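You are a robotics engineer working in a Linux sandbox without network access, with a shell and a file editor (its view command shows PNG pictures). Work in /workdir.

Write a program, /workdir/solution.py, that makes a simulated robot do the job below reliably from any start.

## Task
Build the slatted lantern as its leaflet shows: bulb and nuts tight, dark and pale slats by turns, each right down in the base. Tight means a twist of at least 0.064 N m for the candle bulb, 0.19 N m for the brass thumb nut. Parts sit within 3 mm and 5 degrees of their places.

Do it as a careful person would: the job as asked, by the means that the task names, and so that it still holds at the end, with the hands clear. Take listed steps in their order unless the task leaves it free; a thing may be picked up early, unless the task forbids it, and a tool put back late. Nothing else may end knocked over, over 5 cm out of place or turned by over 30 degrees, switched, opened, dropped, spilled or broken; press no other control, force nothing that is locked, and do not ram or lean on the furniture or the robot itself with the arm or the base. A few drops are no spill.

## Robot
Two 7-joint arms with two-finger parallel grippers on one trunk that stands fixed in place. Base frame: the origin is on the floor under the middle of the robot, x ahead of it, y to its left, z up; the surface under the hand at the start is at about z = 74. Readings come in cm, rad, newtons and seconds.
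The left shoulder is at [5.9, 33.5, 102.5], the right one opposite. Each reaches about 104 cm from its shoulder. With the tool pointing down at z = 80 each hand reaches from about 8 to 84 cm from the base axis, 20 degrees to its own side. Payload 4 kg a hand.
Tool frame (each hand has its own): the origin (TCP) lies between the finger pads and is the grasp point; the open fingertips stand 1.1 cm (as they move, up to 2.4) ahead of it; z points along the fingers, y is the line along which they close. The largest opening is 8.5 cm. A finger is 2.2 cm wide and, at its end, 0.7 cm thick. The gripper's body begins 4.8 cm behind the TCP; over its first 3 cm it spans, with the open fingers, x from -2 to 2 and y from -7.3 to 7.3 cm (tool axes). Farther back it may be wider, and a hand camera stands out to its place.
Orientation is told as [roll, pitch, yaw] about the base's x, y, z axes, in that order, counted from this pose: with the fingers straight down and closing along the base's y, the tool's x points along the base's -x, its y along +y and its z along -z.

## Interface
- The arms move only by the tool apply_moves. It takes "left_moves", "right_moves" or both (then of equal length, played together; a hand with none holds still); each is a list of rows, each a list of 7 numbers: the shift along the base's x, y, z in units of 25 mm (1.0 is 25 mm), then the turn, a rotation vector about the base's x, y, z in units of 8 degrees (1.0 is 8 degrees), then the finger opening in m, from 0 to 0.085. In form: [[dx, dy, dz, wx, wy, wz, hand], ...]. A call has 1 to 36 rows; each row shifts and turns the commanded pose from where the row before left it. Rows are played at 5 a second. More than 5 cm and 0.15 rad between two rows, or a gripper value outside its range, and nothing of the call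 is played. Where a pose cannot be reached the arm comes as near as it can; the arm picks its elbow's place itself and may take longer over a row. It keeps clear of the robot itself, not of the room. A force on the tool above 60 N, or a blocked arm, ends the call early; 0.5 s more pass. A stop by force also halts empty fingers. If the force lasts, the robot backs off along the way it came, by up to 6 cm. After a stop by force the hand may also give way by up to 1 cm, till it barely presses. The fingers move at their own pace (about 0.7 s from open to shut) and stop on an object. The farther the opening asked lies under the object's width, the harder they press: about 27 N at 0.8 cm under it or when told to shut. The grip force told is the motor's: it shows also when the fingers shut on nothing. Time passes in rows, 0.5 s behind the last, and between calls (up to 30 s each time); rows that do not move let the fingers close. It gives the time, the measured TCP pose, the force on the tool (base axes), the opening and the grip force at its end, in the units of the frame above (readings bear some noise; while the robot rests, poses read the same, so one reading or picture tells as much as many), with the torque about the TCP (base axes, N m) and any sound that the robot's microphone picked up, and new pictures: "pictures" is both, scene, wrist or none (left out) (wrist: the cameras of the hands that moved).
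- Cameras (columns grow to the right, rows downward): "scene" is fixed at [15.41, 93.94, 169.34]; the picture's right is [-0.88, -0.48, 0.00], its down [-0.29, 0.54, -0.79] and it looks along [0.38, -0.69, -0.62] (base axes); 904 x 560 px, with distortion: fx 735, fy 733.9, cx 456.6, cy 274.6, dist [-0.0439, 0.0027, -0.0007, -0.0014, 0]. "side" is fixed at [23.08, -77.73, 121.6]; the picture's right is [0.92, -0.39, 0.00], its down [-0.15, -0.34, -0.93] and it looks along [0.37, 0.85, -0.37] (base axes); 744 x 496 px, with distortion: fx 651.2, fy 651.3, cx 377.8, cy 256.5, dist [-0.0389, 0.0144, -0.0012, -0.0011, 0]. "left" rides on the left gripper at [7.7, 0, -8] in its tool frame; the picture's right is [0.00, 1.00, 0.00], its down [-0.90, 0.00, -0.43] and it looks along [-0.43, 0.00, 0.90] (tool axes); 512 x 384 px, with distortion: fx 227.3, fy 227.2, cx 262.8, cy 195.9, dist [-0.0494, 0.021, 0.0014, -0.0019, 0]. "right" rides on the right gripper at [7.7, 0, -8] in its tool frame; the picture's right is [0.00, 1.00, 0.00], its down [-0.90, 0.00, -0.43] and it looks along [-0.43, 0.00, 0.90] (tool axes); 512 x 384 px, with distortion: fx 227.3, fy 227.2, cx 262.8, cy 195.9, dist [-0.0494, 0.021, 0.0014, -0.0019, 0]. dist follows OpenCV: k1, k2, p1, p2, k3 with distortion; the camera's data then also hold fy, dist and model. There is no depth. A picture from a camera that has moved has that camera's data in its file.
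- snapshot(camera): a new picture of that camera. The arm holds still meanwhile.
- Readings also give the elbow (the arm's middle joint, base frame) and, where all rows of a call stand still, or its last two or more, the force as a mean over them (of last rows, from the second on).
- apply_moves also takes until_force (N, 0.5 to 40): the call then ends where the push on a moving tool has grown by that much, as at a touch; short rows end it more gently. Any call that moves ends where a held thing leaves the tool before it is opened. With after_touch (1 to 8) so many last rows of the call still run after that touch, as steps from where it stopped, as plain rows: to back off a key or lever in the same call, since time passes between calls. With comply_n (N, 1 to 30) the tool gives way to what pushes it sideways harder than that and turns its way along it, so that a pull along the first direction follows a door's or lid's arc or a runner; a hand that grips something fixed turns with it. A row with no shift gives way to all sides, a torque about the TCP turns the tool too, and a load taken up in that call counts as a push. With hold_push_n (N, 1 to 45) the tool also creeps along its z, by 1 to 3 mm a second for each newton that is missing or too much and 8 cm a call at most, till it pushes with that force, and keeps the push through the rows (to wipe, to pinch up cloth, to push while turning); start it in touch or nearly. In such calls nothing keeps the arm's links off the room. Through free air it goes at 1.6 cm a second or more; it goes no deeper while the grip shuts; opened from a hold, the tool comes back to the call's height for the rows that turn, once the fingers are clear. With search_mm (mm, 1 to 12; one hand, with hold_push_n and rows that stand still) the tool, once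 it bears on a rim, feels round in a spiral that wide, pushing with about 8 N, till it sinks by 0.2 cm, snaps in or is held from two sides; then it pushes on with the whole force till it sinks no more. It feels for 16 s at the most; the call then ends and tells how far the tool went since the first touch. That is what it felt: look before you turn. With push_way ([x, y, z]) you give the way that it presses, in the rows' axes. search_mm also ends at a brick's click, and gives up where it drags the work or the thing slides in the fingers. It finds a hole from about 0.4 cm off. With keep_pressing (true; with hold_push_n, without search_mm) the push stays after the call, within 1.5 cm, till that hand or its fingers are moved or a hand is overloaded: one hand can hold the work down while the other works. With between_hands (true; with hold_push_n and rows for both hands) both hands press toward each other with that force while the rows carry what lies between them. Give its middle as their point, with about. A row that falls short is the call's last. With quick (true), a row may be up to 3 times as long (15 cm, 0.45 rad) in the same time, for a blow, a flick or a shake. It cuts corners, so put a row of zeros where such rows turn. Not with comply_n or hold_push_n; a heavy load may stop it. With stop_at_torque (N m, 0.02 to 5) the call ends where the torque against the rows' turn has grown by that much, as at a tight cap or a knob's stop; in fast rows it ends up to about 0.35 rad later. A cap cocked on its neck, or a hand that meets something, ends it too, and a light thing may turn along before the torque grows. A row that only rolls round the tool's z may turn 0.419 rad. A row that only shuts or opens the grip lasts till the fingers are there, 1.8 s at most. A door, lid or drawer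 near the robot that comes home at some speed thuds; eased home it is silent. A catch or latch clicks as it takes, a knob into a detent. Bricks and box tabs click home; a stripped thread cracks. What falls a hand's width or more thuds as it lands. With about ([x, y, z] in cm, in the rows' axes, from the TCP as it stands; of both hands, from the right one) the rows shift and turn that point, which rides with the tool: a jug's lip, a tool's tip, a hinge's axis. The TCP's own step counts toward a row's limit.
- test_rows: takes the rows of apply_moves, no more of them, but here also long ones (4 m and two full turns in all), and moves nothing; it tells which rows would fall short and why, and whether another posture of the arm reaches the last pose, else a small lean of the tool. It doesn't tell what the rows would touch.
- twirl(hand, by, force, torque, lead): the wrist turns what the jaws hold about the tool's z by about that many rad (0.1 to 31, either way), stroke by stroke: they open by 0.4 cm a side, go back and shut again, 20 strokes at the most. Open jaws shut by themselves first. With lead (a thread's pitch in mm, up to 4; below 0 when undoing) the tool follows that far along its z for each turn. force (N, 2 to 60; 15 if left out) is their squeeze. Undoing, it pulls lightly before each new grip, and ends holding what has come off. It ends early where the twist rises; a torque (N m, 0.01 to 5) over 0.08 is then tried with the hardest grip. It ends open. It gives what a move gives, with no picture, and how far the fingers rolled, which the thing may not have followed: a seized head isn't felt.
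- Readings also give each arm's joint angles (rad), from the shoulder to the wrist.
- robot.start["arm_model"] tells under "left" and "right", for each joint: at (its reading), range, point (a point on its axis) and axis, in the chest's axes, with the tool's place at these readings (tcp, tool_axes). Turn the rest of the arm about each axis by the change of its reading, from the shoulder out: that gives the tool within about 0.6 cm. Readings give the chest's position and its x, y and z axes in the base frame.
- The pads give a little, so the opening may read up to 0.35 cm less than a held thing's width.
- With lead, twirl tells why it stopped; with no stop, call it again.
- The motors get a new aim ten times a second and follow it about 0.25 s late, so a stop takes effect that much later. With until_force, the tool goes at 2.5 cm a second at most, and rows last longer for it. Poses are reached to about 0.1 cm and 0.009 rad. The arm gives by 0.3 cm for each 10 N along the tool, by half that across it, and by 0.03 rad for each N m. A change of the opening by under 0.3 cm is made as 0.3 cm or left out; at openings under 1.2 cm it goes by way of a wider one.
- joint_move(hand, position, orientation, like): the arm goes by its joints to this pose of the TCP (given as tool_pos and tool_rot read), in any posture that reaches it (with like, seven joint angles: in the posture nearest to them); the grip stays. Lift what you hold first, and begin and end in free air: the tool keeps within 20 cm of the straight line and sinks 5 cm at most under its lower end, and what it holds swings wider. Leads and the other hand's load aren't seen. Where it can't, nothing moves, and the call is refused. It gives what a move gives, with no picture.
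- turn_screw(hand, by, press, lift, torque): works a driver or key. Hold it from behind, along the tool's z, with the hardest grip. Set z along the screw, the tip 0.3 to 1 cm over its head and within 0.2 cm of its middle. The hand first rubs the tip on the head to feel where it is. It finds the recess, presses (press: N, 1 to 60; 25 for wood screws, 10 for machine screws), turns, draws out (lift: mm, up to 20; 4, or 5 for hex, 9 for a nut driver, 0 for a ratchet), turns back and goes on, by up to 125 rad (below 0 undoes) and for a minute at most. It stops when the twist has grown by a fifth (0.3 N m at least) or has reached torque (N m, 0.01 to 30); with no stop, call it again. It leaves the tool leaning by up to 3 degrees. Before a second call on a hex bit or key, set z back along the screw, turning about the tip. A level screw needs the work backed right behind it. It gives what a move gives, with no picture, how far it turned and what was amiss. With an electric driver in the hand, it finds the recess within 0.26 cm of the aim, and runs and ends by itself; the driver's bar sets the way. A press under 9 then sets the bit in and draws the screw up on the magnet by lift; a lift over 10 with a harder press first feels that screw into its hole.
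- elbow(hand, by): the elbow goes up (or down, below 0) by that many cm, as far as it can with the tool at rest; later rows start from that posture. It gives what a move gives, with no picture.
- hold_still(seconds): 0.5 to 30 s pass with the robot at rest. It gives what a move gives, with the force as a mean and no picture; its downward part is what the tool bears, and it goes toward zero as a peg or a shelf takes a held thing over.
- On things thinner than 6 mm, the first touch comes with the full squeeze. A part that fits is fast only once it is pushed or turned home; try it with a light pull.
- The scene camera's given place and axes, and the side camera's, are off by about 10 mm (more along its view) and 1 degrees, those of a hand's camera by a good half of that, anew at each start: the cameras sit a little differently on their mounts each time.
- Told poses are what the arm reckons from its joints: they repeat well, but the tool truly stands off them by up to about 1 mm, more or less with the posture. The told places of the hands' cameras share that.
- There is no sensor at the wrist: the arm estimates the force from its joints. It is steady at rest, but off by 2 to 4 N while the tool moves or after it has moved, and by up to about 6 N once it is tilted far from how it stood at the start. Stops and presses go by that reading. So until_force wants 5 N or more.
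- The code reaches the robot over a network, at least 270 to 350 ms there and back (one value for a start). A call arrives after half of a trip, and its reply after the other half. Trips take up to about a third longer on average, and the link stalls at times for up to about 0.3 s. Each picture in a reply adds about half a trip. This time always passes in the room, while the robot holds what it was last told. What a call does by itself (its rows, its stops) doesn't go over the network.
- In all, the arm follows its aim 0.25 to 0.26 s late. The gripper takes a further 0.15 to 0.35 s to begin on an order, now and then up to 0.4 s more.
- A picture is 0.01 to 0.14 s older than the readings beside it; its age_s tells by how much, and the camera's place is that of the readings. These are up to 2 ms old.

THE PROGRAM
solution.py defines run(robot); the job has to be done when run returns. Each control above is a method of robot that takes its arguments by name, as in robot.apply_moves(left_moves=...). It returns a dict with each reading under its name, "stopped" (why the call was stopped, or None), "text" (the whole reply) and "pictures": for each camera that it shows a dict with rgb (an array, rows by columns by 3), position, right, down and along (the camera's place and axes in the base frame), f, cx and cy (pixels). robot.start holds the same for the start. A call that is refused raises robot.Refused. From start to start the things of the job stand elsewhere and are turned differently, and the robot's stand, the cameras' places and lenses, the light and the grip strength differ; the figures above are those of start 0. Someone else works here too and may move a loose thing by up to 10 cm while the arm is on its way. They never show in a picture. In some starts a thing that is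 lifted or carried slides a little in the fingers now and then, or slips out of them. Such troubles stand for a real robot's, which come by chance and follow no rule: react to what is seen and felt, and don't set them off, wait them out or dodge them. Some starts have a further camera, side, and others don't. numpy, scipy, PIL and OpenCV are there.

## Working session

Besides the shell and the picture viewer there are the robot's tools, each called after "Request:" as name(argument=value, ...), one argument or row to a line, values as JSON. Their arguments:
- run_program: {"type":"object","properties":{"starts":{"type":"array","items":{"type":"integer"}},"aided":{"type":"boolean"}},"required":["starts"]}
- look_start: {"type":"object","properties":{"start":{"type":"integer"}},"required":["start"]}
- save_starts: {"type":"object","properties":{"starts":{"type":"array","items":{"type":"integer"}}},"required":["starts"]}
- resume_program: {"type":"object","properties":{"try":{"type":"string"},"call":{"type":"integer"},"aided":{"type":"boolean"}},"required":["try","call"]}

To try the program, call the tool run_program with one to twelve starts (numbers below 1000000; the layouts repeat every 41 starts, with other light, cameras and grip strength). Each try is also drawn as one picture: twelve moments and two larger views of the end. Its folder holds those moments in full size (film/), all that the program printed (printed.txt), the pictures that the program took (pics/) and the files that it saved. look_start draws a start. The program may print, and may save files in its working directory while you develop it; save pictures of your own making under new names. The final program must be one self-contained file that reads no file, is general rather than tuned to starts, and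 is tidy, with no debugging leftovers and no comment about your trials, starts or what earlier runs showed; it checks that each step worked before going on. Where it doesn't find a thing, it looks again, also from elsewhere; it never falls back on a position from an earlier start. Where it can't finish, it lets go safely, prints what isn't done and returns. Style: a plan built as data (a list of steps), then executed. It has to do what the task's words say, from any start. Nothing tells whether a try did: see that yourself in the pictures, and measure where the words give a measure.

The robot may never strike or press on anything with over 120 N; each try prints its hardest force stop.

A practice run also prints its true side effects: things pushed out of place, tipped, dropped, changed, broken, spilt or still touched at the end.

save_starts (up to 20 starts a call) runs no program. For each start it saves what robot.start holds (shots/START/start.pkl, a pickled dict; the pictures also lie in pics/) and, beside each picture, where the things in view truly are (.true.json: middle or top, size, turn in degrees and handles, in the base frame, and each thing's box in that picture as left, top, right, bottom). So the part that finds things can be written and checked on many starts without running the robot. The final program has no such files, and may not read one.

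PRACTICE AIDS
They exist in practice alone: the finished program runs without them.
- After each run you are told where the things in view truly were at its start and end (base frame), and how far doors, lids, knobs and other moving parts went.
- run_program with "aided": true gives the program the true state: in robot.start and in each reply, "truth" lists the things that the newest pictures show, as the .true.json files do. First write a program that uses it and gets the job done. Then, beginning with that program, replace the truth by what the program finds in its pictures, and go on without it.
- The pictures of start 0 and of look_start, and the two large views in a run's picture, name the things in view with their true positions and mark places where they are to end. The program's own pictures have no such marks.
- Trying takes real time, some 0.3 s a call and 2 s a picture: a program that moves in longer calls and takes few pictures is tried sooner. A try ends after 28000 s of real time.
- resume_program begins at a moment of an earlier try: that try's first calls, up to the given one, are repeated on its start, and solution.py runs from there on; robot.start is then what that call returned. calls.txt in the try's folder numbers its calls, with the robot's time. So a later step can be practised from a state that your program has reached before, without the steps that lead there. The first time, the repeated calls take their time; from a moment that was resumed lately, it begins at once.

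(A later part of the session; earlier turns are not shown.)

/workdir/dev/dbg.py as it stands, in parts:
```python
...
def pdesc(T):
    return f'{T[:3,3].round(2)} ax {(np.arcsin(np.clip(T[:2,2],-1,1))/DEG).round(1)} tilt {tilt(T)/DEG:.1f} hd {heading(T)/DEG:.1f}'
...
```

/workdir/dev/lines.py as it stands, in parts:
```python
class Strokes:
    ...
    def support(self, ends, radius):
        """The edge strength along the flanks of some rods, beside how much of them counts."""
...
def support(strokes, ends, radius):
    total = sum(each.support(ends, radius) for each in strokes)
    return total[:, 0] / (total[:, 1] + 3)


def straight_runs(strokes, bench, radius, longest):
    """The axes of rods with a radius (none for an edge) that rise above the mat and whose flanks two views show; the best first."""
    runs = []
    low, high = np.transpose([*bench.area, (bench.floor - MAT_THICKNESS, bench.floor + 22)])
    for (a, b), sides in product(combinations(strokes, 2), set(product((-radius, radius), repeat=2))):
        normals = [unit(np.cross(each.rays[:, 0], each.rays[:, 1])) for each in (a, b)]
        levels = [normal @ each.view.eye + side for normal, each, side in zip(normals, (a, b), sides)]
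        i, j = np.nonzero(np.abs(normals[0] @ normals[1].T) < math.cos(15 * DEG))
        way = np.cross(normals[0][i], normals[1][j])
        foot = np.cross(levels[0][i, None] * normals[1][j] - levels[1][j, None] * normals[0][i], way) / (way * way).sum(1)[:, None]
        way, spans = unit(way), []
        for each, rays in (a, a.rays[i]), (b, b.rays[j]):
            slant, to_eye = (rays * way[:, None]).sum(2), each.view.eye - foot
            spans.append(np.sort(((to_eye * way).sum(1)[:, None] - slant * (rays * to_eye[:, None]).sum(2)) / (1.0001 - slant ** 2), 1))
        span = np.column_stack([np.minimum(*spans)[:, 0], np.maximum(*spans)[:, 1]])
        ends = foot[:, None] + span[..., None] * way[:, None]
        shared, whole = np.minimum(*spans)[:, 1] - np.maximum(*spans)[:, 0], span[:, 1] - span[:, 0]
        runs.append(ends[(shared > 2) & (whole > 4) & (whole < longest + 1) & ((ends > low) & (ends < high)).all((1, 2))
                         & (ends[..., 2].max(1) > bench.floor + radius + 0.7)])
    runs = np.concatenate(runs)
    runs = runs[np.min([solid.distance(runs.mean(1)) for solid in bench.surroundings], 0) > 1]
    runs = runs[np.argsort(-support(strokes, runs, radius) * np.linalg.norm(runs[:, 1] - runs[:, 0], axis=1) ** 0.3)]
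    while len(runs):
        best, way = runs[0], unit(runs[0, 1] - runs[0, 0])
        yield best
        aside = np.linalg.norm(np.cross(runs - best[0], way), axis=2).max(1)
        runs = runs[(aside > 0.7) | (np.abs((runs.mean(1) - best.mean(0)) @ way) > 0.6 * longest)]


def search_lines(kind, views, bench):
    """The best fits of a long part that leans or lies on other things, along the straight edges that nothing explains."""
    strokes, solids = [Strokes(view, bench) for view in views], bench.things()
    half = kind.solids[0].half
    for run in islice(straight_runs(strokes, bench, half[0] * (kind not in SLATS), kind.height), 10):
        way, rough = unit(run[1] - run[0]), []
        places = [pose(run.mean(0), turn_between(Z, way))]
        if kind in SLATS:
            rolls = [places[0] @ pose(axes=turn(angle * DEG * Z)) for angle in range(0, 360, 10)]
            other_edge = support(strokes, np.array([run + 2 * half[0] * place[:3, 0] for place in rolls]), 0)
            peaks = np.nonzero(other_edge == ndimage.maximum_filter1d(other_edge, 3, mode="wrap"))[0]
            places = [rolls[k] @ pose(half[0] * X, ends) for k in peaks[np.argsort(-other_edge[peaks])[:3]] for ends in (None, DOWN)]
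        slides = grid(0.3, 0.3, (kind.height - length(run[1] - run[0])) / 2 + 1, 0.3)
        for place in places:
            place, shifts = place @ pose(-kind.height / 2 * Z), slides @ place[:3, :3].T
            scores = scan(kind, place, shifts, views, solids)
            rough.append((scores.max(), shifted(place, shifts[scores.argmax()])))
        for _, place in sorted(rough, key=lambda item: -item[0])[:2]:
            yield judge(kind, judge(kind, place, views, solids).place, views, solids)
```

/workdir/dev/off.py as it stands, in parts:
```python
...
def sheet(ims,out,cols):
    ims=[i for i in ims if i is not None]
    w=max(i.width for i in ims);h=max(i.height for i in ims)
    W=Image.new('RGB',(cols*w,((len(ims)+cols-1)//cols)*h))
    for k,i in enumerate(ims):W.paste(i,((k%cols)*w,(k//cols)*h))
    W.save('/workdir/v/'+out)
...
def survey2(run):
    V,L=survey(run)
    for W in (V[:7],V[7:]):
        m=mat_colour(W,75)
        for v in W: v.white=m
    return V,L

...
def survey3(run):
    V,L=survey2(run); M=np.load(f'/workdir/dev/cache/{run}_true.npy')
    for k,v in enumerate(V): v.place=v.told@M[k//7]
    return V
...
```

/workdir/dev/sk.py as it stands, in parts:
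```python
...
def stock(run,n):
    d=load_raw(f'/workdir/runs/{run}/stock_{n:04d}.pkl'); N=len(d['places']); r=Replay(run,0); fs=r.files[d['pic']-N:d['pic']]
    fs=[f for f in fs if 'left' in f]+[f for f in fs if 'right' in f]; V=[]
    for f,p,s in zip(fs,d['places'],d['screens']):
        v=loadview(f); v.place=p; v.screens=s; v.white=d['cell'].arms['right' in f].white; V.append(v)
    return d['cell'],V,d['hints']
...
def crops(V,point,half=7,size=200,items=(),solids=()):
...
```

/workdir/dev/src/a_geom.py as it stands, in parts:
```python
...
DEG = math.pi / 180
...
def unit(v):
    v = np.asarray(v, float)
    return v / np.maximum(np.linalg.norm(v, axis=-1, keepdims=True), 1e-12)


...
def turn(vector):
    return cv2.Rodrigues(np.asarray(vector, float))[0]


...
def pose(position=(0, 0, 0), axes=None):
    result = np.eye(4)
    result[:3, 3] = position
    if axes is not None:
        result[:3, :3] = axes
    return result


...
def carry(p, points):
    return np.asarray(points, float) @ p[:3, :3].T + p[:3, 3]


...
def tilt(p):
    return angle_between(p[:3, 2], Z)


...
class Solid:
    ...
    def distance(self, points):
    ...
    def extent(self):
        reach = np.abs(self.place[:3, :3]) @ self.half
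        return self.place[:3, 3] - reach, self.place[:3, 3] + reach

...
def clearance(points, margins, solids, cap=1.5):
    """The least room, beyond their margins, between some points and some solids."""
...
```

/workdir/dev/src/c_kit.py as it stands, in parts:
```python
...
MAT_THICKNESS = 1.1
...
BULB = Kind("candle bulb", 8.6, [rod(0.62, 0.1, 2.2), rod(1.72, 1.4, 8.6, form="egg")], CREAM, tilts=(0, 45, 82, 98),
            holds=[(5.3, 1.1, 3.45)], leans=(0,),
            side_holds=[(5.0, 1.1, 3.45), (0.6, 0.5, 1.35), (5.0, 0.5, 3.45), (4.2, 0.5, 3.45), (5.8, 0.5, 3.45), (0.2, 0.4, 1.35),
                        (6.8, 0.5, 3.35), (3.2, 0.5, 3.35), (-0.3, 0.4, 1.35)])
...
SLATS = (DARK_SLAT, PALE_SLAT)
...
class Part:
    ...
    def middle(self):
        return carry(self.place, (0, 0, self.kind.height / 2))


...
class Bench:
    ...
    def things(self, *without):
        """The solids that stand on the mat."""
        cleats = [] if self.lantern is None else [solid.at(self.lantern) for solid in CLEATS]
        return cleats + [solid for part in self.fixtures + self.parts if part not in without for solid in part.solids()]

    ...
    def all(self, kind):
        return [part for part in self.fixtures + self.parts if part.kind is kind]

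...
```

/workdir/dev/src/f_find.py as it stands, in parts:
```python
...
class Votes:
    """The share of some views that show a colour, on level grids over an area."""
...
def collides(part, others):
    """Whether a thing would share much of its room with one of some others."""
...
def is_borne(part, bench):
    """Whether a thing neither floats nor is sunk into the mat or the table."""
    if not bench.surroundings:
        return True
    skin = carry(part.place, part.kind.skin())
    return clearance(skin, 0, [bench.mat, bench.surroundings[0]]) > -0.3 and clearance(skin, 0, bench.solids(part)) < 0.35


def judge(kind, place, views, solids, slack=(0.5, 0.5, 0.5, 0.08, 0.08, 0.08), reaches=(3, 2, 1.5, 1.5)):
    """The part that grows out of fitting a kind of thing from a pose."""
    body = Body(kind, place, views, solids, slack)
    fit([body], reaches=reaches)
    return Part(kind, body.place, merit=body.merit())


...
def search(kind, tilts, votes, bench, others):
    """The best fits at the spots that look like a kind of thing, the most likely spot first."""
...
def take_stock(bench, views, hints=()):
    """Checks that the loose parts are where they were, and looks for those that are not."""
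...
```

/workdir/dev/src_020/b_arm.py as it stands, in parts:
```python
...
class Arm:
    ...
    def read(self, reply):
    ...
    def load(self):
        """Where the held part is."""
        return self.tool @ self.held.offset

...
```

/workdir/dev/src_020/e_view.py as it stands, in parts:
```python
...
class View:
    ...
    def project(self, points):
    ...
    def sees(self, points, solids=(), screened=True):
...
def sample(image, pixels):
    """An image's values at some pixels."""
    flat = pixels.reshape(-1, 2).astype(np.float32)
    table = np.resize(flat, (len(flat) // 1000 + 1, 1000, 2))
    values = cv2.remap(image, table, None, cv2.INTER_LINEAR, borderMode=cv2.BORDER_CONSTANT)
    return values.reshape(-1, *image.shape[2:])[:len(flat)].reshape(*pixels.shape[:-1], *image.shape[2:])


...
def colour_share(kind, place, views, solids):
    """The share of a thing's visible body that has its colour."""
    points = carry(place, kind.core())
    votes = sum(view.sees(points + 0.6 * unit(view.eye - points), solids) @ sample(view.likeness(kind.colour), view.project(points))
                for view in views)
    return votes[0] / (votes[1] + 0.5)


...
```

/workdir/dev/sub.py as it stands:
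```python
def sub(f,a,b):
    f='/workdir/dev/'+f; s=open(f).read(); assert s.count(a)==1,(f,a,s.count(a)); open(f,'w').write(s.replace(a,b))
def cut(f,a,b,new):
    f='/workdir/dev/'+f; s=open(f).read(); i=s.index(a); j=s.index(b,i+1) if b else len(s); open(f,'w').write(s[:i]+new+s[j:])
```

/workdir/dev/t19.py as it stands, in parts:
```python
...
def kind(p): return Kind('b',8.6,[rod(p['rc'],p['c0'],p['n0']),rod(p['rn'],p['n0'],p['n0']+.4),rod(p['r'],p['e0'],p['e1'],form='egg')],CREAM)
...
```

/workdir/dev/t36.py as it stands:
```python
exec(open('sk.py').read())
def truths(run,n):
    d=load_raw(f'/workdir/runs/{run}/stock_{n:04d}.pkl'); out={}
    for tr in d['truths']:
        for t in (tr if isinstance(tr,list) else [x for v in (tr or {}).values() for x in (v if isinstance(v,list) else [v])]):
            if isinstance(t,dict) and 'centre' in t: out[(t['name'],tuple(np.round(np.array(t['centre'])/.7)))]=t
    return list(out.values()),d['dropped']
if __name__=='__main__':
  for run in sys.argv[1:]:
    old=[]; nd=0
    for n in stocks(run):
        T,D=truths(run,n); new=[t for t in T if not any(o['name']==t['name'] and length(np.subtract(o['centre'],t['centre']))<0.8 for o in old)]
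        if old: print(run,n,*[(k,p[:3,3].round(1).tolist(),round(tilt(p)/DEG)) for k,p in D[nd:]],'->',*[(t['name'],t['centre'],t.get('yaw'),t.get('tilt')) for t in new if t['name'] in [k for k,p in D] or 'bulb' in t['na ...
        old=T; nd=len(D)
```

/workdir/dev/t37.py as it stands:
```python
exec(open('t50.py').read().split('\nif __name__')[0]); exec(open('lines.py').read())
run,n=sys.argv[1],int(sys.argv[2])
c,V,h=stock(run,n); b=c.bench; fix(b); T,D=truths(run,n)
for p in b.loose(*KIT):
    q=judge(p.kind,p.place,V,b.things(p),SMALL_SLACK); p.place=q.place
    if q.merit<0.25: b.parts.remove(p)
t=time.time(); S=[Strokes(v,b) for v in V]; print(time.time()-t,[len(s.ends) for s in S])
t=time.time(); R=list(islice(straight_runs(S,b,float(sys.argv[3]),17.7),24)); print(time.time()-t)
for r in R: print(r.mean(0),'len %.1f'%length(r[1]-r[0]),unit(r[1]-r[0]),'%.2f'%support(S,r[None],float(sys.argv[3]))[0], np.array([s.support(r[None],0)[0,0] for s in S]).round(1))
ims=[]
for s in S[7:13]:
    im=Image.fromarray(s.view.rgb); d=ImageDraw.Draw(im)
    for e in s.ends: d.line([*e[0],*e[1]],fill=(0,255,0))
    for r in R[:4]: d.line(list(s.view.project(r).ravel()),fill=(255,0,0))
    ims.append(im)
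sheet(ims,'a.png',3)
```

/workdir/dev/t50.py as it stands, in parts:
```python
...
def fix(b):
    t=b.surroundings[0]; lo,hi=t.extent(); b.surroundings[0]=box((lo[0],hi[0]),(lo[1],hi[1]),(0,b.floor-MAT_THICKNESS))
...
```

```bash
cd /workdir/dev; export OMP_NUM_THREADS=1; python - <<'E'
from sub import *
s=open('lines.py').read()
a=s.index('def straight_runs'); b=s.index('def search_lines')
s=s[:a]+'''def straight_runs(strokes, bench, radius, longest):
    """The axes of rods with a radius (none for an edge) whose flanks two views show, the best first; a stroke serves only one."""
    rays = np.concatenate([each.rays for each in strokes])
    eyes = np.concatenate([np.tile(each.view.eye, (len(each.rays), 1)) for each in strokes])
    normals, runs, sources = unit(np.cross(rays[:, 0], rays[:, 1])), [], []
    pairs = np.argwhere(np.triu((np.abs(normals @ normals.T) < math.cos(15 * DEG)) & (eyes[:, None, 1] != eyes[:, 1]))).T
    low, high = np.transpose([*bench.area, (bench.floor - MAT_THICKNESS - 0.3, bench.floor + 22)])
    for sides in set(product((-radius, radius), repeat=2)):
        (a, b), (level_a, level_b) = normals[pairs], (normals * eyes).sum(1)[pairs][..., None] + np.reshape(sides, (2, 1, 1))
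        way = np.cross(a, b)
        foot = np.cross(level_a * b - level_b * a, way) / (way * way).sum(1)[:, None]
        way, to_eye = unit(way), (eyes[pairs] - foot)[:, :, None]
        slant = (rays[pairs] * way[:, None]).sum(3)
        spans = np.sort(((to_eye * way[:, None]).sum(3) - slant * (rays[pairs] * to_eye).sum(3)) / (1.0001 - slant ** 2), 2)
        span = np.column_stack([spans[..., 0].min(0), spans[..., 1].max(0)])
        ends = foot[:, None] + span[..., None] * way[:, None]
        shared, whole = spans[..., 1].min(0) - spans[..., 0].max(0), span[:, 1] - span[:, 0]
        keep = (shared > 2) & (whole > 4) & (whole < longest + 1) & ((ends > low) & (ends < high)).all((1, 2))
        runs.append(ends[keep])
        sources.append(pairs.T[keep])
    runs, sources = np.concatenate(runs), np.concatenate(sources)
    order = np.argsort(-support(strokes, runs, radius) * np.linalg.norm(runs[:, 1] - runs[:, 0], axis=1) ** 0.3)
    while len(order):
        best = runs[order[0]]
        yield best
        plane = unit(np.cross(best[0] - eyes, best[1] - eyes))
        used = np.abs((rays * plane[:, None]).sum(2)).max(1) * np.linalg.norm(best.mean(0) - eyes, axis=1) < radius + 0.35
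        order = order[1:][~used[sources[order[1:]]].any(1)]


'''+s[b:]
s=s.replace('''    for run in islice(straight_runs(strokes, bench, half[0] * (kind not in SLATS), kind.height), 10):
''','''    runs = (run for run in straight_runs(strokes, bench, half[0] * (kind not in SLATS), kind.height)
            if run[:, 2].max() > bench.floor + 1.2 and min(solid.distance(run.mean(0)) for solid in bench.surroundings) > 1)
    for run in islice(runs, 10):
''')
open('lines.py','w').write(s)
E
python t37.py 018_start4 258 0;  python t37.py 018_start16 295 0
```

```text
1.1647264957427979 [201, 257, 143, 220, 300, 251, 169, 208, 229, 303, 233, 216, 268, 186]
3.79831600189209
[78.12 33.02 76.23] len 16.9 [-0.01 -1.    0.02] 0.66 [0.9 0.9 0.9 0.9 0.4 0.  0.8 0.  0.9 0.6 0.5 0.  0.  0.4]
[78.95 33.05 76.52] len 17.3 [-0.  1. -0.] 0.65 [0.9 0.9 0.9 0.9 0.4 0.1 0.6 0.  0.9 0.6 0.4 0.  0.  0.3]
[ 84.04 -20.92  75.14] len 17.6 [ 0.01  1.   -0.02] 0.63 [0.  0.  0.  0.9 0.9 0.9 0.  0.7 0.7 0.8 0.8 0.8 0.8 0.8]
[77.82 32.95 75.75] len 16.7 [-0.01  1.    0.01] 0.63 [0.9 0.9 0.9 0.9 0.4 0.  0.7 0.  0.8 0.6 0.6 0.  0.  0.3]
[50.98 28.87 74.88] len 16.4 [-0.  1. -0.] 0.60 [0.8 0.8 0.8 0.4 0.1 0.6 0.8 0.7 0.  0.7 0.6 0.  0.  0.7]
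[47.05 21.59 74.  ] len 16.5 [ 0.   -1.    0.01] 0.59 [0.9 0.9 0.8 0.8 0.  0.5 0.8 0.6 0.  0.8 0.3 0.  0.  0.8]
[66.98 33.23 76.47] len 16.7 [ 0. -1. -0.] 0.59 [0.9 0.9 0.9 0.9 0.  0.6 0.9 0.  0.6 0.3 0.1 0.  0.  0. ]
[58.82 44.   75.25] len 15.6 [1. 0. 0.] 0.59 [0.8 0.8 0.9 0.9 0.  0.4 0.9 0.7 0.1 0.  0.  0.  0.  0.8]
[66.05 33.68 76.42] len 15.9 [ 0. -1. -0.] 0.59 [0.9 0.9 0.9 0.9 0.  0.6 0.9 0.  0.7 0.3 0.  0.  0.  0. ]
[53.5   1.04 75.36] len 12.9 [0.   1.   0.01] 0.60 [0.8 0.  0.3 0.5 0.6 0.8 0.8 0.8 0.8 0.8 0.4 0.3 0.  0.7]
[51.8   1.07 75.11] len 12.7 [ 0. -1.  0.] 0.57 [0.7 0.  0.3 0.3 0.7 0.8 0.8 0.7 0.8 0.8 0.3 0.1 0.  0.8]
[ 75.87 -41.8   75.2 ] len 16.2 [1. 0. 0.] 0.49 [ 0.   0.   0.   0.   0.   0.5  0.   0.6 -0.   0.1  0.8  0.8  0.7  0.8]
[52.64 46.9  74.23] len 10.8 [ 1.   -0.01  0.02] 0.54 [0.8 0.7 0.7 0.6 0.  0.  0.9 0.5 0.  0.  0.  0.  0.  0.8]
[ 55.24 -13.92  76.35] len 8.4 [ 0.88 -0.43  0.23] 0.57 [0.7 0.  0.  0.2 0.7 0.7 0.8 0.8 0.9 0.3 0.9 0.6 0.7 0.6]
[ 69.28 -44.72  74.06] len 15.6 [1.   0.01 0.02] 0.47 [0.4 0.  0.  0.  0.  0.2 0.1 0.6 0.5 0.  0.6 0.8 0.5 0.8]
[ 55.65 -12.25  78.04] len 8.3 [-0.87  0.43 -0.25] 0.55 [0.7 0.  0.  0.3 0.7 0.6 0.6 0.7 0.5 0.1 0.7 0.9 0.7 0.7]
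[ 60.98 -35.52  75.73] len 11.8 [0.03 0.99 0.1 ] 0.49 [0.8 0.  0.  0.3 0.5 0.3 0.7 0.5 0.8 0.  0.5 0.4 0.5 0.5]
[65.47 34.04 76.81] len 15.5 [-0.15 -0.92  0.37] 0.45 [ 0.9  0.5  0.5  0.5  0.   0.9  0.9  0.   0.8  0.1 -0.   0.   0.   0. ]
[ 50.88 -31.66  74.75] len 9.5 [0.01 0.99 0.13] 0.50 [0.8 0.  0.  0.7 0.8 0.  0.8 0.6 0.4 0.  0.1 0.3 0.5 0.5]
[82.04 16.78 79.58] len 8.2 [-0.04 -1.    0.04] 0.51 [0.4 0.5 0.7 0.7 0.8 0.5 0.7 0.  0.6 0.7 0.7 0.  0.  0. ]
[64.56 44.12 75.64] len 11.1 [ 1.    0.03 -0.02] 0.46 [0.8 0.5 0.8 0.5 0.  0.5 0.7 0.4 0.1 0.  0.  0.  0.  0.5]
[58.39  1.38 75.67] len 8.1 [ 0.02 -1.   -0.05] 0.46 [ 0.8  0.   0.3 -0.  -0.   0.8  0.8  0.7  0.7 -0.   0.   0.2  0.   0.7]
[ 56.11 -14.54  75.86] len 9.2 [-0.86  0.47 -0.19] 0.43 [0.6 0.  0.  0.2 0.5 0.6 0.6 0.4 0.8 0.3 0.8 0.2 0.3 0.4]
[66.96  9.64 75.47] len 7.9 [ 1.   -0.01 -0.01] 0.44 [0.5 0.9 0.8 0.8 0.1 0.  0.8 0.  0.1 0.  0.  0.  0.  0. ]
1.1316006183624268 [230, 259, 137, 183, 300, 319, 175, 209, 275, 300, 201, 268, 276, 217]
3.6148951053619385
[65.94 38.21 76.12] len 16.7 [-0.   -1.   -0.01] 0.70 [0.9 0.9 0.9 0.9 0.6 0.9 0.9 0.  0.9 0.5 0.3 0.  0.  0.7]
[77.98 38.27 76.06] len 17.0 [-0.01 -1.    0.03] 0.68 [0.9 0.9 0.9 0.9 0.9 0.2 0.5 0.  0.9 0.5 0.3 0.  0.  0.4]
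[66.9  38.15 76.23] len 17.1 [-0. -1.  0.] 0.67 [0.9 0.9 0.9 0.9 0.6 0.9 0.9 0.  0.9 0.5 0.3 0.  0.  0.5]
[78.91 38.07 76.25] len 17.0 [-0.01 -1.    0.01] 0.66 [0.9 0.9 0.9 0.9 0.9 0.1 0.5 0.  0.9 0.5 0.3 0.  0.  0.4]
[50.87 21.22 74.96] len 17.7 [ 0.   -1.   -0.01] 0.66 [0.9 0.8 0.7 0.8 0.5 0.8 0.8 0.8 0.7 0.8 0.8 0.  0.  0.9]
[77.93 38.08 75.17] len 17.1 [ 0.01  1.   -0.02] 0.64 [0.9 0.9 0.9 0.9 0.9 0.1 0.5 0.  0.9 0.4 0.4 0.  0.  0.2]
[46.88 -5.57 73.94] len 16.8 [ 0.   -1.    0.01] 0.58 [0.7 0.  0.  0.4 0.8 0.6 0.9 0.8 0.6 0.4 0.9 0.5 0.3 0.8]
[ 83.29 -23.04  75.9 ] len 14.0 [-0.04 -1.    0.07] 0.60 [0.2 0.  0.  0.6 0.9 0.8 0.  0.4 0.7 0.7 0.8 0.7 0.9 0.7]
[66.25 51.81 74.02] len 17.7 [ 1.    0.03 -0.02] 0.56 [0.7 0.8 0.8 0.9 0.  0.8 0.6 0.  0.6 0.  0.  0.  0.  0.4]
[53.38  5.95 75.33] len 13.0 [-0.01  1.    0.01] 0.61 [0.7 0.  0.3 0.8 0.8 0.8 0.8 0.7 0.8 0.8 0.6 0.1 0.  0.7]
[ 54.56 -16.13  83.42] len 14.4 [0.01 0.04 1.  ] 0.57 [0.7 0.  0.  0.4 0.5 0.6 0.7 0.5 0.7 0.6 0.5 0.4 0.6 0.7]
[51.67  5.96 75.11] len 12.6 [-0.   -1.    0.02] 0.58 [0.7 0.  0.3 0.6 0.6 0.8 0.8 0.7 0.8 0.8 0.4 0.2 0.  0.7]
[ 51.06 -28.42  75.88] len 16.7 [-0.01  1.    0.02] 0.52 [0.6 0.  0.  0.5 0.5 0.  0.4 0.8 0.7 0.3 0.3 0.7 0.9 0.7]
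[ 63.81 -23.92  86.03] len 13.6 [-0.02 -0.31  0.95] 0.54 [0.3 0.  0.  0.  0.1 0.8 0.  0.6 0.5 0.3 0.6 0.7 0.7 0.8]
[ 55.81 -39.84  74.  ] len 16.7 [ 1.   -0.   -0.01] 0.49 [0.4 0.  0.  0.  0.  0.1 0.2 0.9 0.1 0.  0.6 0.9 0.6 0.9]
[58.24  5.99 75.76] len 7.8 [ 0. -1. -0.] 0.60 [0.6 0.  0.4 0.2 0.9 0.9 0.8 0.5 0.9 0.8 0.1 0.1 0.  0.8]
[ 77.32 -36.89  75.16] len 12.8 [ 1.   -0.01 -0.02] 0.49 [ 0.   0.   0.   0.   0.   0.4  0.   0.3 -0.1  0.6  0.9  0.8  0.7  0.8]
[59.55 48.92 75.11] len 10.4 [ 1. -0.  0.] 0.52 [ 0.8  0.7  0.8  0.9  0.   0.5  0.8 -0.1  0.3  0.   0.   0.   0.   0.5]
[ 66.2  -16.12  85.37] len 11.0 [0.   0.03 1.  ] 0.50 [0.5 0.  0.  0.3 0.5 0.7 0.  0.3 0.  0.6 0.3 0.7 0.1 0.7]
[ 63.74 -24.05  85.73] len 16.4 [-0.02 -0.34  0.94] 0.42 [0.5 0.  0.  0.1 0.  0.5 0.  0.4 0.4 0.2 0.4 0.5 0.5 0.7]
[64.62 36.13 77.85] len 17.1 [ 0.02  1.   -0.05] 0.41 [0.7 0.3 0.2 0.3 0.2 0.8 0.7 0.  0.9 0.2 0.1 0.  0.  0.7]
[ 57.08 -16.16  83.56] len 9.8 [-0.01  0.06  1.  ] 0.48 [0.3 0.  0.  0.5 0.5 0.6 0.5 0.4 0.5 0.8 0.2 0.8 0.6 0. ]
[76.11 37.61 77.62] len 15.9 [-0.04  0.99  0.11] 0.39 [0.8 0.4 0.3 0.3 0.3 0.1 0.5 0.  0.7 0.2 0.2 0.  0.  0.3]
[ 66.18 -24.22  87.17] len 11.7 [-0.01  0.32 -0.95] 0.41 [0.1 0.  0.  0.  0.  0.7 0.  0.5 0.1 0.1 0.4 0.5 0.7 0.3]
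```

```bash
cd /workdir/dev; export OMP_NUM_THREADS=1; (python t51.py 0 > /tmp/a1.txt 2>&1 &); python t51.py 1 > /tmp/a2.txt 2>&1; sleep 8; cat /tmp/a1.txt /tmp/a2.txt
```

```text
018_start4 370 pale slat cpu 10.2 [('d', [59.1, -15.0, 78.1], 77), ('p', [76.3, -22.0, 75.4], 90), ('d', [56.0, -31.8, 84.4], 3), ('p', [68.6, -5.0, 86.4], 4), ('p', [65.0, -21.8, 84.4], 3), ('d', [59.5, -37.9, 75.4], 90)]
    5 [ 65.04 -21.69  84.4 ] tilt 3 merit 0.75 borne True coll False err 0.12 pale slat
    9 [ 65.05 -21.69  84.4 ] tilt 3 merit 0.74 borne True coll False err 0.12 pale slat
    9 [ 65.04 -21.69  84.41] tilt 177 merit 0.71 borne True coll False err 0.12 pale slat
    5 [ 65.04 -21.69  84.41] tilt 177 merit 0.71 borne True coll False err 0.12 pale slat
    6 [ 65.04 -21.87  88.07] tilt 2 merit 0.51 borne False coll False err 3.67 
018_start16 386 dark slat cpu 9.5 [('d', [55.9, -16.2, 84.4], 3), ('p', [65.1, -24.2, 86.0], 19), ('d', [56.0, -26.2, 84.4], 3), ('d', [68.7, -31.1, 85.7], 28), ('p', [65.0, -16.3, 84.4], 2), ('d', [65.0, -26.8, 84.4], 3)]
    1 [ 55.86 -16.13  84.44] tilt 3 merit 0.67 borne True coll False err 0.09 dark slat
    0 [ 55.86 -16.13  84.44] tilt 3 merit 0.67 borne True coll False err 0.09 dark slat
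    0 [ 55.86 -16.13  84.43] tilt 177 merit 0.63 borne True coll False err 0.09 dark slat
    5 [ 68.61 -30.99  85.61] tilt 28 merit 0.61 borne True coll False err 0.16 dark slat
    5 [ 68.61 -30.99  85.61] tilt 28 merit 0.61 borne True coll False err 0.17 dark slat
018_start17 280 pale slat cpu 8.7 [('d', [63.1, 20.2, 75.4], 90), ('p', [64.2, 2.9, 86.4], 1), ('d', [65.0, -31.2, 84.4], 3)]
    6 [ 84.43 -11.59  76.35] tilt 89 merit 0.52 borne True coll False err 20.49 
    5 [ 83.77 -15.65  76.45] tilt 88 merit 0.46 borne True coll False err 23.00 
    5 [ 83.72 -14.99  76.46] tilt 89 merit 0.46 borne True coll False err 22.64 
    6 [83.41 -9.5  78.57] tilt 86 merit 0.43 borne False coll False err 17.54 
    9 [ 56.19 -34.99  77.22] tilt 84 merit 0.34 borne True coll False err 7.30 
018_start17 428 pale slat cpu 8.3 [('d', [63.1, 20.2, 75.4], 90), ('p', [68.8, -5.0, 86.4], 4), ('d', [56.0, -31.6, 84.4], 1), ('p', [64.2, 2.9, 86.4], 1), ('d', [65.0, -36.6, 84.4], 1), ('d', [65.0, -31.2, 84.4], 3), ('p', [58.2, -36.3, 85.9], 16)]
    4 [65.24 32.94 77.26] tilt 89 merit 0.44 borne True coll False err 13.05 
    4 [65.24 32.29 77.27] tilt 90 merit 0.43 borne True coll False err 12.42 
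    6 [ 50.83 -17.22  74.89] tilt 78 merit 0.39 borne False coll False err 18.00 
    6 [ 50.82 -16.37  74.7 ] tilt 103 merit 0.37 borne False coll False err 18.79 
    5 [49.85  4.03 81.68] tilt 89 merit 0.37 borne False coll False err 15.15 
018_start18 217 pale slat cpu 9.3 [('p', [67.6, -12.8, 76.8], 81), ('d', [65.4, -34.3, 86.7], 20)]
    0 [ 67.51 -12.7   77.02] tilt 80 merit 0.83 borne True coll False err 0.26 pale slat
    1 [ 67.54 -12.7   76.89] tilt 80 merit 0.83 borne True coll False err 0.15 pale slat
    0 [ 67.52 -12.72  77.02] tilt 101 merit 0.74 borne True coll False err 0.25 pale slat
    1 [ 67.53 -12.7   76.94] tilt 100 merit 0.73 borne True coll False err 0.18 pale slat
    2 [66.04 33.23 75.66] tilt 104 merit 0.54 borne False coll False err 46.07 
018_start18 324 dark slat cpu 9.7 [('d', [53.5, -9.4, 75.4], 90), ('p', [56.1, -25.7, 79.6], 90), ('d', [57.5, -31.1, 85.9], 12), ('p', [67.6, -12.8, 76.8], 81), ('d', [65.4, -34.3, 86.7], 20)]
    5 [ 65.35 -33.19  83.88] tilt 160 merit 0.62 borne True coll False err 3.03 
    5 [ 65.35 -33.06  83.52] tilt 20 merit 0.54 borne True coll False err 3.41 
    0 [ 67.5  -12.68  77.04] tilt 80 merit 0.17 borne True coll False err 0.28 pale slat
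    1 [ 67.52 -12.69  76.93] tilt 81 merit 0.17 borne True coll False err 0.19 pale slat
    2 [66.06 33.28 75.6 ] tilt 103 merit 0.17 borne False coll False err 44.49 
```

```bash
cd /workdir/dev; export OMP_NUM_THREADS=1; cat /tmp/a1.txt; python t37.py 018_start17 428 0 | cut -c1-70
```

```text
1.0752654075622559 [223, 247, 134, 185, 302, 292, 173, 179, 202, 256, 
3.1160879135131836
[66.05 33.02 76.23] len 17.1 [-0.  1.  0.] 0.72 [0.9 1.  0.9 0.9 0.8 0
[67.   33.07 76.35] len 17.3 [ 0. -1. -0.] 0.70 [0.9 0.9 0.9 0.9 0.8 0
[78.13 33.15 76.12] len 16.6 [-0.01  1.    0.01] 0.69 [0.9 1.  0.9 0.9
[78.93 32.99 76.49] len 17.3 [ 0.01  1.   -0.01] 0.67 [0.9 0.9 0.9 0.9
[78.07 32.92 75.37] len 16.6 [ 0.    1.   -0.01] 0.62 [0.9 0.9 0.9 0.9
[64.06 21.53 75.64] len 15.0 [ 0.24 -0.97 -0.01] 0.61 [0.8 0.8 0.7 0.9
[50.88  4.35 74.81] len 17.7 [-0.   -1.   -0.02] 0.57 [0.7 0.1 0.4 0.7
[ 46.89 -28.97  73.99] len 12.6 [ 0.01  1.   -0.02] 0.62 [0.9 0.  0.  
[61.93 19.86 75.23] len 17.4 [-0.22  0.97  0.01] 0.56 [0.6 0.8 0.6 0.8
[60.08 47.05 73.95] len 17.2 [-1.    0.02 -0.02] 0.55 [0.8 0.9 0.6 0.8
[58.79 44.1  75.1 ] len 15.4 [ 1.    0.02 -0.02] 0.56 [0.8 0.8 0.8 0.9
[53.42  0.74 75.37] len 13.1 [ 0.   -1.    0.01] 0.56 [0.6 0.  0.2 0.7
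[51.69  1.8  75.24] len 10.6 [ 0.    1.   -0.03] 0.58 [0.7 0.  0.2 0.4
[58.33  1.09 75.85] len 7.7 [ 0.    1.   -0.01] 0.59 [0.7 0.  0.1 0.1 
[ 77.18 -42.08  74.96] len 13.1 [1. 0. 0.] 0.49 [0.  0.  0.  0.  0.  0
[61.59 20.16 76.75] len 15.4 [-0.2   0.98 -0.08] 0.47 [0.5 0.7 0.5 0.7
[ 55.98 -45.06  73.81] len 18.0 [1.   0.   0.01] 0.43 [0.2 0.  0.  0. 
[60.89 22.88 75.3 ] len 10.8 [ 0.24 -0.97  0.  ] 0.48 [0.6 0.5 0.5 0.7
[ 54.66 -31.46  80.28] len 11.0 [-0.02  0.01 -1.  ] 0.45 [0.2 0.  0.  
[ 66.35 -31.13  84.94] len 16.1 [ 0.   -0.04 -1.  ] 0.40 [0.2 0.  0.  
[ 63.73 -36.9   83.67] len 14.4 [-0.02  0.04  1.  ] 0.41 [0.1 0.  0.  
[64.74 31.42 78.02] len 17.4 [ 0.02  1.   -0.03] 0.39 [0.8 0.3 0.2 0.3
[49.57  4.34 83.35] len 16.8 [0.01 1.   0.04] 0.36 [ 0.5  0.   0.  -0.
[ 50.85 -14.65  76.96] len 15.7 [ 0.07  0.94 -0.34] 0.37 [0.6 0.  0.  
```

View /workdir/v/a.png

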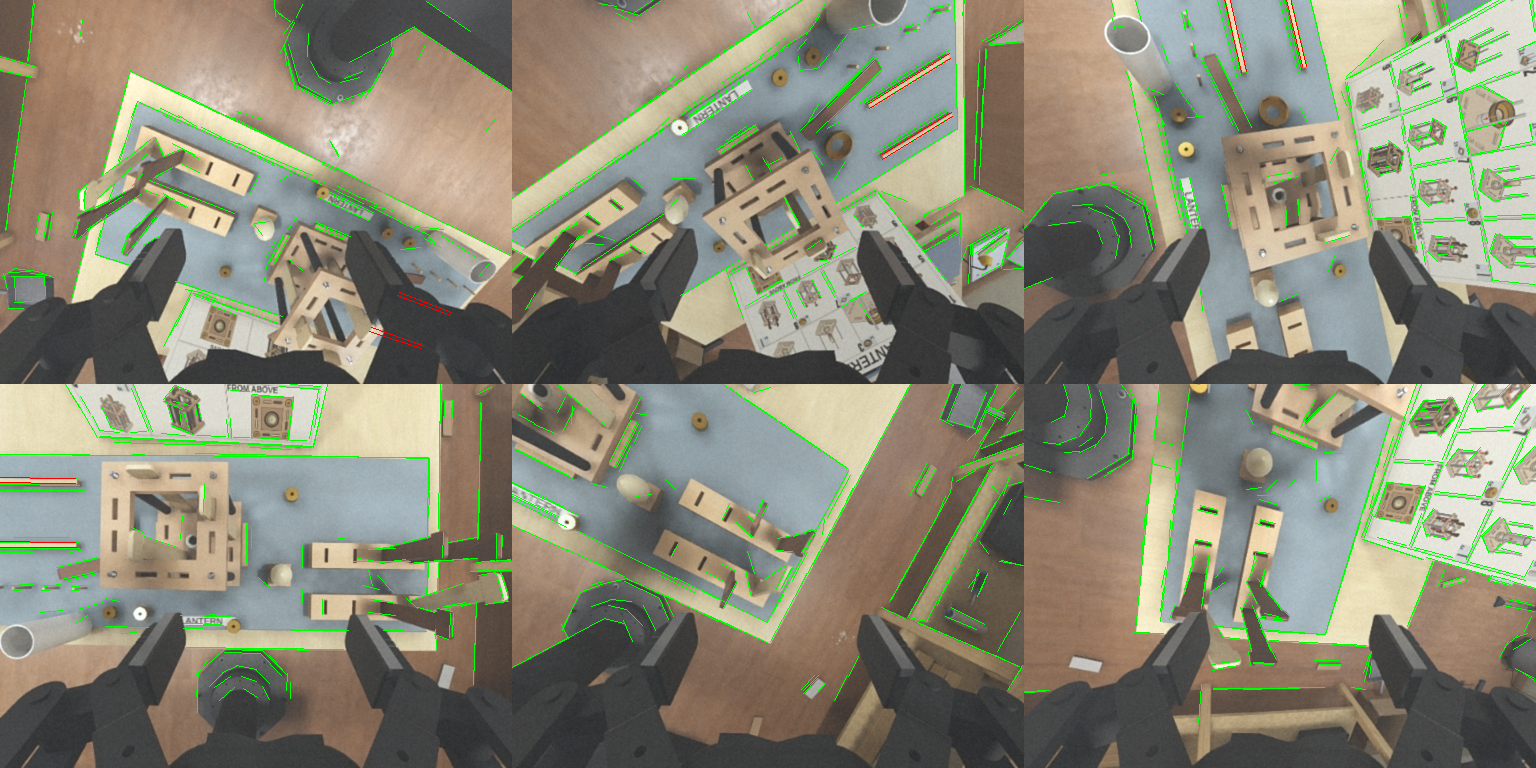

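```bash
cd /workdir/dev; export OMP_NUM_THREADS=1; cat > t34.py <<'E'
exec(open('t50.py').read().split('\nif __name__')[0])
ims=[]
for run,good,ns in ('017_start22',101,(21,47)),('019_start23',None,(377,)):
  if good: c,V,h=stock(run,good); fix(c.bench); take_stock(c.bench,V,h); true=c.bench.all(BULB)[0].place
  for n in ns:
    c,V,h=stock(run,n); b=c.bench; fix(b)
    if not good:
        b.parts=[p for p in b.parts if p.kind is not BULB]
        true=max((judge(BULB,pose((65.3,-14.7,77.0),turn(y*DEG*Z)@turn(98*DEG*X))@pose(-4.3*Z),V,b.things()) for y in (174,-6,84,264)),key=lambda p:p.merit).place
    p=judge(BULB,true,V,b.things()); print(run,n,p.merit,colour_share(BULB,true,V,b.things()),is_borne(p,b),collides(p,b.parts+b.fixtures),p.middle(),pdesc(p.place))
    skin=carry(p.place,BULB.skin()); print(clearance(skin,0,[b.mat]),clearance(skin,0,[b.surroundings[0]]),b.mat.extent())
    votes=Votes(V,b.area)
    for q in islice(search(BULB,BULB.tilts,votes,b,b.parts+b.fixtures),6): print('   ',q.middle(),pdesc(q.place),q.merit)
    ims+=crops(V,p.middle())[:8]
sheet(ims,'a.png',8)
E
python t34.py
```

```text
017_start22 21 0.6172357190477995 0.7336694 True False [52.37 -1.48 76.94] [56.65 -1.58 76.54] ax [-84.6   1.3] tilt 84.8 hd -91.4
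0.061895711684968546 1.1618957116849629 (array([ 51.25, -31.75,  74.2 ]), array([83.5 , 53.75, 75.2 ]))
    [84.55 49.61 77.11] [85.44 52.65 74.2 ] ax [-11.9 -44.9] tilt 47.3 hd -16.7 0.1943341704712547
    [ 84.75 -26.65  77.19] [ 84.93 -23.53  74.23] ax [ -2.4 -46.4] tilt 46.5 hd -1.7 0.18687028981967085
    [ 84.72 -26.43  77.29] [ 84.91 -23.38  74.26] ax [ -2.5 -45.2] tilt 45.3 hd -1.8 0.18809253137158916
    [49.31 34.72 77.35] [50.37 37.55 74.29] ax [-14.3 -41.1] tilt 44.6 hd -18.8 0.20654579285513625
    [84.72 30.86 76.81] [83.56 26.75 77.31] ax [15.6 73. ] tilt 96.7 hd 164.4 0.18872185783039025
    [71.62 27.68 76.64] [75.46 29.32 75.62] ax [-63.4 -22.3] tilt 76.3 hd -67.1 0.13802615547227817
017_start22 47 0.622036225300991 0.72614014 True False [52.35 -1.46 76.96] [56.63 -1.58 76.51] ax [-83.8   1.5] tilt 84.0 hd -91.6
0.09424611374704739 1.1942461137470417 (array([ 51.25, -31.75,  74.2 ]), array([83.5 , 53.75, 75.2 ]))
    [52.37 -1.46 76.95] [56.63 -1.49 76.41] ax [-82.7   0.4] tilt 82.7 hd -90.3 0.614756025602334
    [49.39 51.69 75.66] [49.47 55.96 75.13] ax [ -1.  -82.8] tilt 82.9 hd -1.0 0.19970750933000941
    [84.56 49.85 77.15] [85.43 52.84 74.18] ax [-11.7 -44. ] tilt 46.4 hd -16.7 0.17627191486211244
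    [ 84.95 -23.67  76.39] [ 84.45 -19.5   75.45] ax [  6.6 -75.7] tilt 77.4 hd 6.5 0.19151521399625854
    [ 68.61 -13.97  79.72] [ 68.39 -13.76  75.43] ax [ 3.  -2.7] tilt 4.1 hd -0.1 0.12195913481992345
    [49.39 40.62 75.55] [50.52 44.75 75.14] ax [-15.1 -73.9] tilt 84.5 hd -15.2 0.23950462085818694
019_start23 377 0.5972789006469507 0.53957134 True False [ 65.41 -14.73  76.97] [ 66.06 -10.55  77.75] ax [ -8.7 -76.4] tilt 100.5 hd -8.7
-0.15880999627547965 0.9411900037245147 (array([ 51.25, -41.5 ,  74.19]), array([83.75, 43.75, 75.19]))
    [ 65.18 -16.06  76.75] [ 64.39 -20.24  76.08] ax [10.6 76.1] tilt 81.0 hd 169.2 0.6313342023639801
    [49.37 42.2  75.5 ] [49.51 46.46 74.9 ] ax [ -1.8 -81.8] tilt 82.0 hd -1.8 0.20321515546855803
    [ 49.51 -39.42  75.59] [ 49.68 -35.17  74.97] ax [ -2.2 -81.4] tilt 81.7 hd -2.2 0.18176863728609136
    [85.   39.37 76.53] [84.07 35.23 75.82] ax [12.4 74.3] tilt 80.4 hd 167.4 0.20448702219093837
    [85.25 37.14 75.95] [84.8  32.96 75.05] ax [ 5.9 76.5] tilt 77.9 hd 174.2 0.19420659971900436
    [ 85.05 -34.72  76.64] [ 84.01 -38.85  76.07] ax [14. 74.] tilt 82.3 hd 165.9 0.19272260133928096
```

View /workdir/v/a.png

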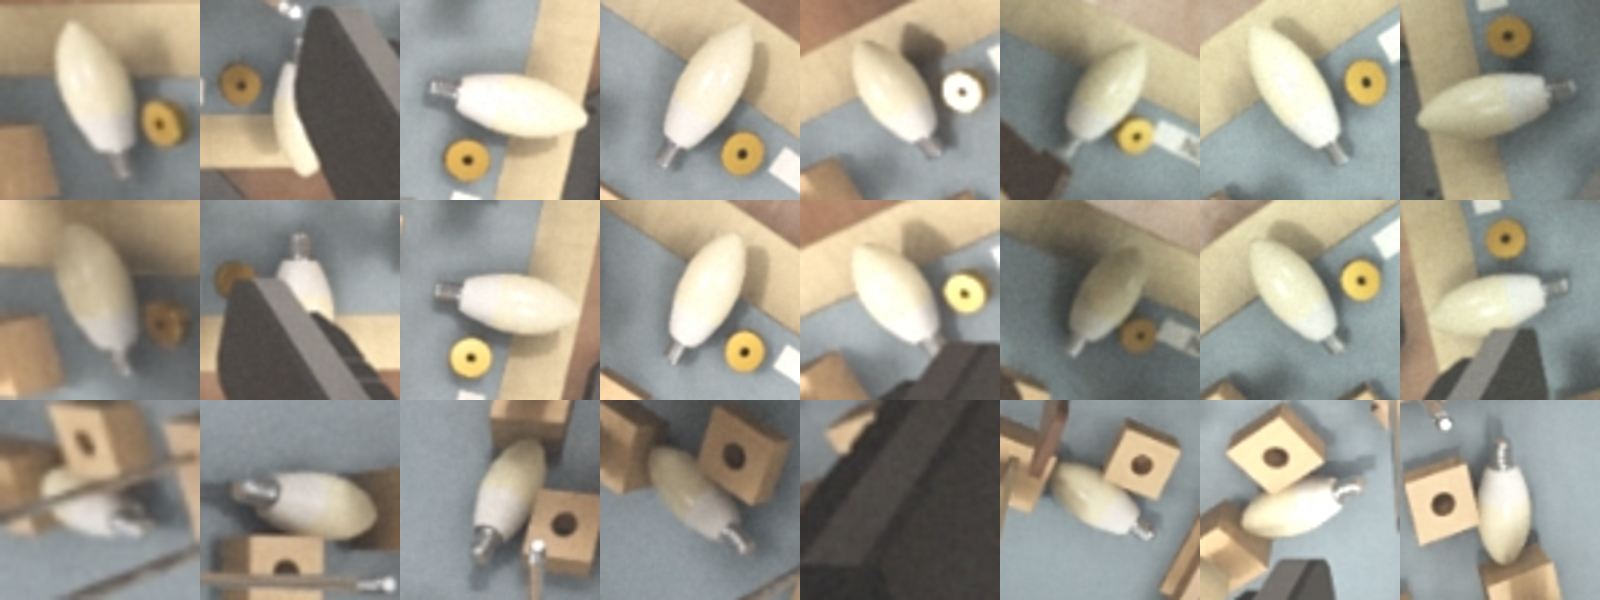

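```bash
cd /workdir/dev; export OMP_NUM_THREADS=1; cat > t52.py <<'E'
exec(open('t50.py').read().split('\nif __name__')[0])
def warm(place,V,solids):
    pts=carry(place,[(0,0,2.7),(0,0,6.8)]); out=[]
    for v in V:
        if v.sees(pts+1.3*unit(v.eye-pts),solids).all() and abs(unit(v.eye-pts[0])@place[:3,2])<0.75:
            c=sample(cv2.GaussianBlur(v.rgb.astype(np.float32),(0,0),1.2),v.project(pts))+8; w=np.log(c[:,0]/c[:,2]); out.append(w[1]-w[0])
    return np.array(out)
for run in RUNS:
    V=survey3(run) if os.path.exists(f'cache/{run}_true.npy') else survey2(run)[0]
    lan,parts=pickle.load(open(f'cache/{run}.pkl','rb'))
    p=[p for n,p in parts if n=='candle bulb'][0]
    w=warm(p,V,[]); print(run,round(tilt(p)/DEG),w)
for run,n in ('017_start22',47),('019_start23',377),('019_start21',392),('019_start25',389):
    c,V,h=stock(run,n); b=c.bench; fix(b); take_stock(b,V,h); p=b.all(BULB)[0]; print(run,round(tilt(p.place)/DEG),warm(p.place,V,b.things(p)))
c,V,h=stock('017_start22',21); b=c.bench; fix(b); votes=Votes(V,b.area); t=time.time()
for k,q in enumerate(search(BULB,BULB.tilts,votes,b,b.parts+b.fixtures)): print(k,q.middle(),'%.2f %.0f'%(q.merit,time.time()-t))
E
python t52.py
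```

```text
006_start0 98 [ 0.14  0.12  0.13  0.15  0.16 -0.1   0.11  0.11  0.13  0.25  0.16 -0.08]
006_start6 1 [ 0.03 -0.04 -0.07]
006_start19 47 [ 0.01  0.02  0.   -0.18]
006_start22 84 [0.11 0.03 0.09 0.16 0.1  0.08 0.14 0.07 0.13]
013_start42 97 [0.1  0.12 0.07 0.12 0.16 0.14 0.12 0.16 0.06 0.12 0.26]
013_start43 99 [0.2  0.16 0.12 0.22 0.16 0.09 0.12 0.1  0.12 0.19 0.23 0.1 ]
013_start48 97 [ 0.15  0.08  0.08  0.14  0.14  0.17  0.12  0.09  0.15  0.13 -0.07]
013_start51 0 [0.02]
013_start52 1 [-0.   -0.09]
013_start54 0 [ 0.02 -0.03]
013_start62 1 [ 0.04 -0.03]
013_start66 1 [0.]
013_start74 97 [0.11 0.12 0.14 0.18 0.14 0.13 0.13 0.11 0.14 0.14 0.15 0.21]
013_start76 98 [ 0.12  0.1   0.11  0.15  0.13  0.11  0.16  0.11 -0.12  0.12  0.03]
013_start80 96 [0.1  0.15 0.14 0.17 0.12 0.19 0.14 0.13 0.17 0.16 0.2  0.18]
013_start81 99 [ 0.05  0.08  0.06  0.05 -0.    0.02  0.05  0.04 -0.33 -0.01]
017_start22 83 [0.17 0.08 0.09 0.07 0.17 0.12 0.14 0.07 0.12]
019_start23 81 [-0.22 -0.18 -0.19 -0.16 -0.17 -0.22 -0.23 -0.19 -0.21]
019_start21 98 [0.11 0.11 0.11 0.08 0.08 0.11 0.09 0.08]
019_start25 95 [0.1  0.15 0.17 0.12 0.19 0.14 0.17 0.18 0.2  0.2 ]
0 [84.55 49.61 77.11] 0.19 2
1 [ 84.75 -26.65  77.19] 0.19 3
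2 [ 84.72 -26.43  77.29] 0.19 3
3 [49.31 34.72 77.35] 0.21 5
4 [84.72 30.86 76.81] 0.19 7
5 [71.62 27.68 76.64] 0.14 7
6 [73.18 48.1  78.6 ] 0.30 8
7 [62.39 24.9  79.01] 0.17 9
8 [73.   51.11 77.39] 0.26 11
9 [61.97 -3.13 79.74] 0.13 12
10 [70.73 39.49 76.99] 0.20 12
11 [51.15 26.8  76.98] 0.24 14
12 [69.07 27.08 76.96] 0.17 14
13 [85.78 15.2  75.78] 0.30 17
14 [ 74.09 -33.45  75.91] 0.22 19
15 [51.21 20.65 77.1 ] 0.27 22
16 [ 49.37 -14.84  75.84] 0.23 24
17 [61.02 56.   75.53] 0.20 24
18 [79.1  50.37 76.71] 0.20 28
19 [50.41 13.1  78.6 ] 0.27 30
20 [ 61.01 -28.76  78.64] 0.15 31
21 [ 61.05 -27.13  78.67] 0.13 32
22 [73.92 13.14 78.39] 0.12 33
23 [85.36  7.87 75.64] 0.27 35
```

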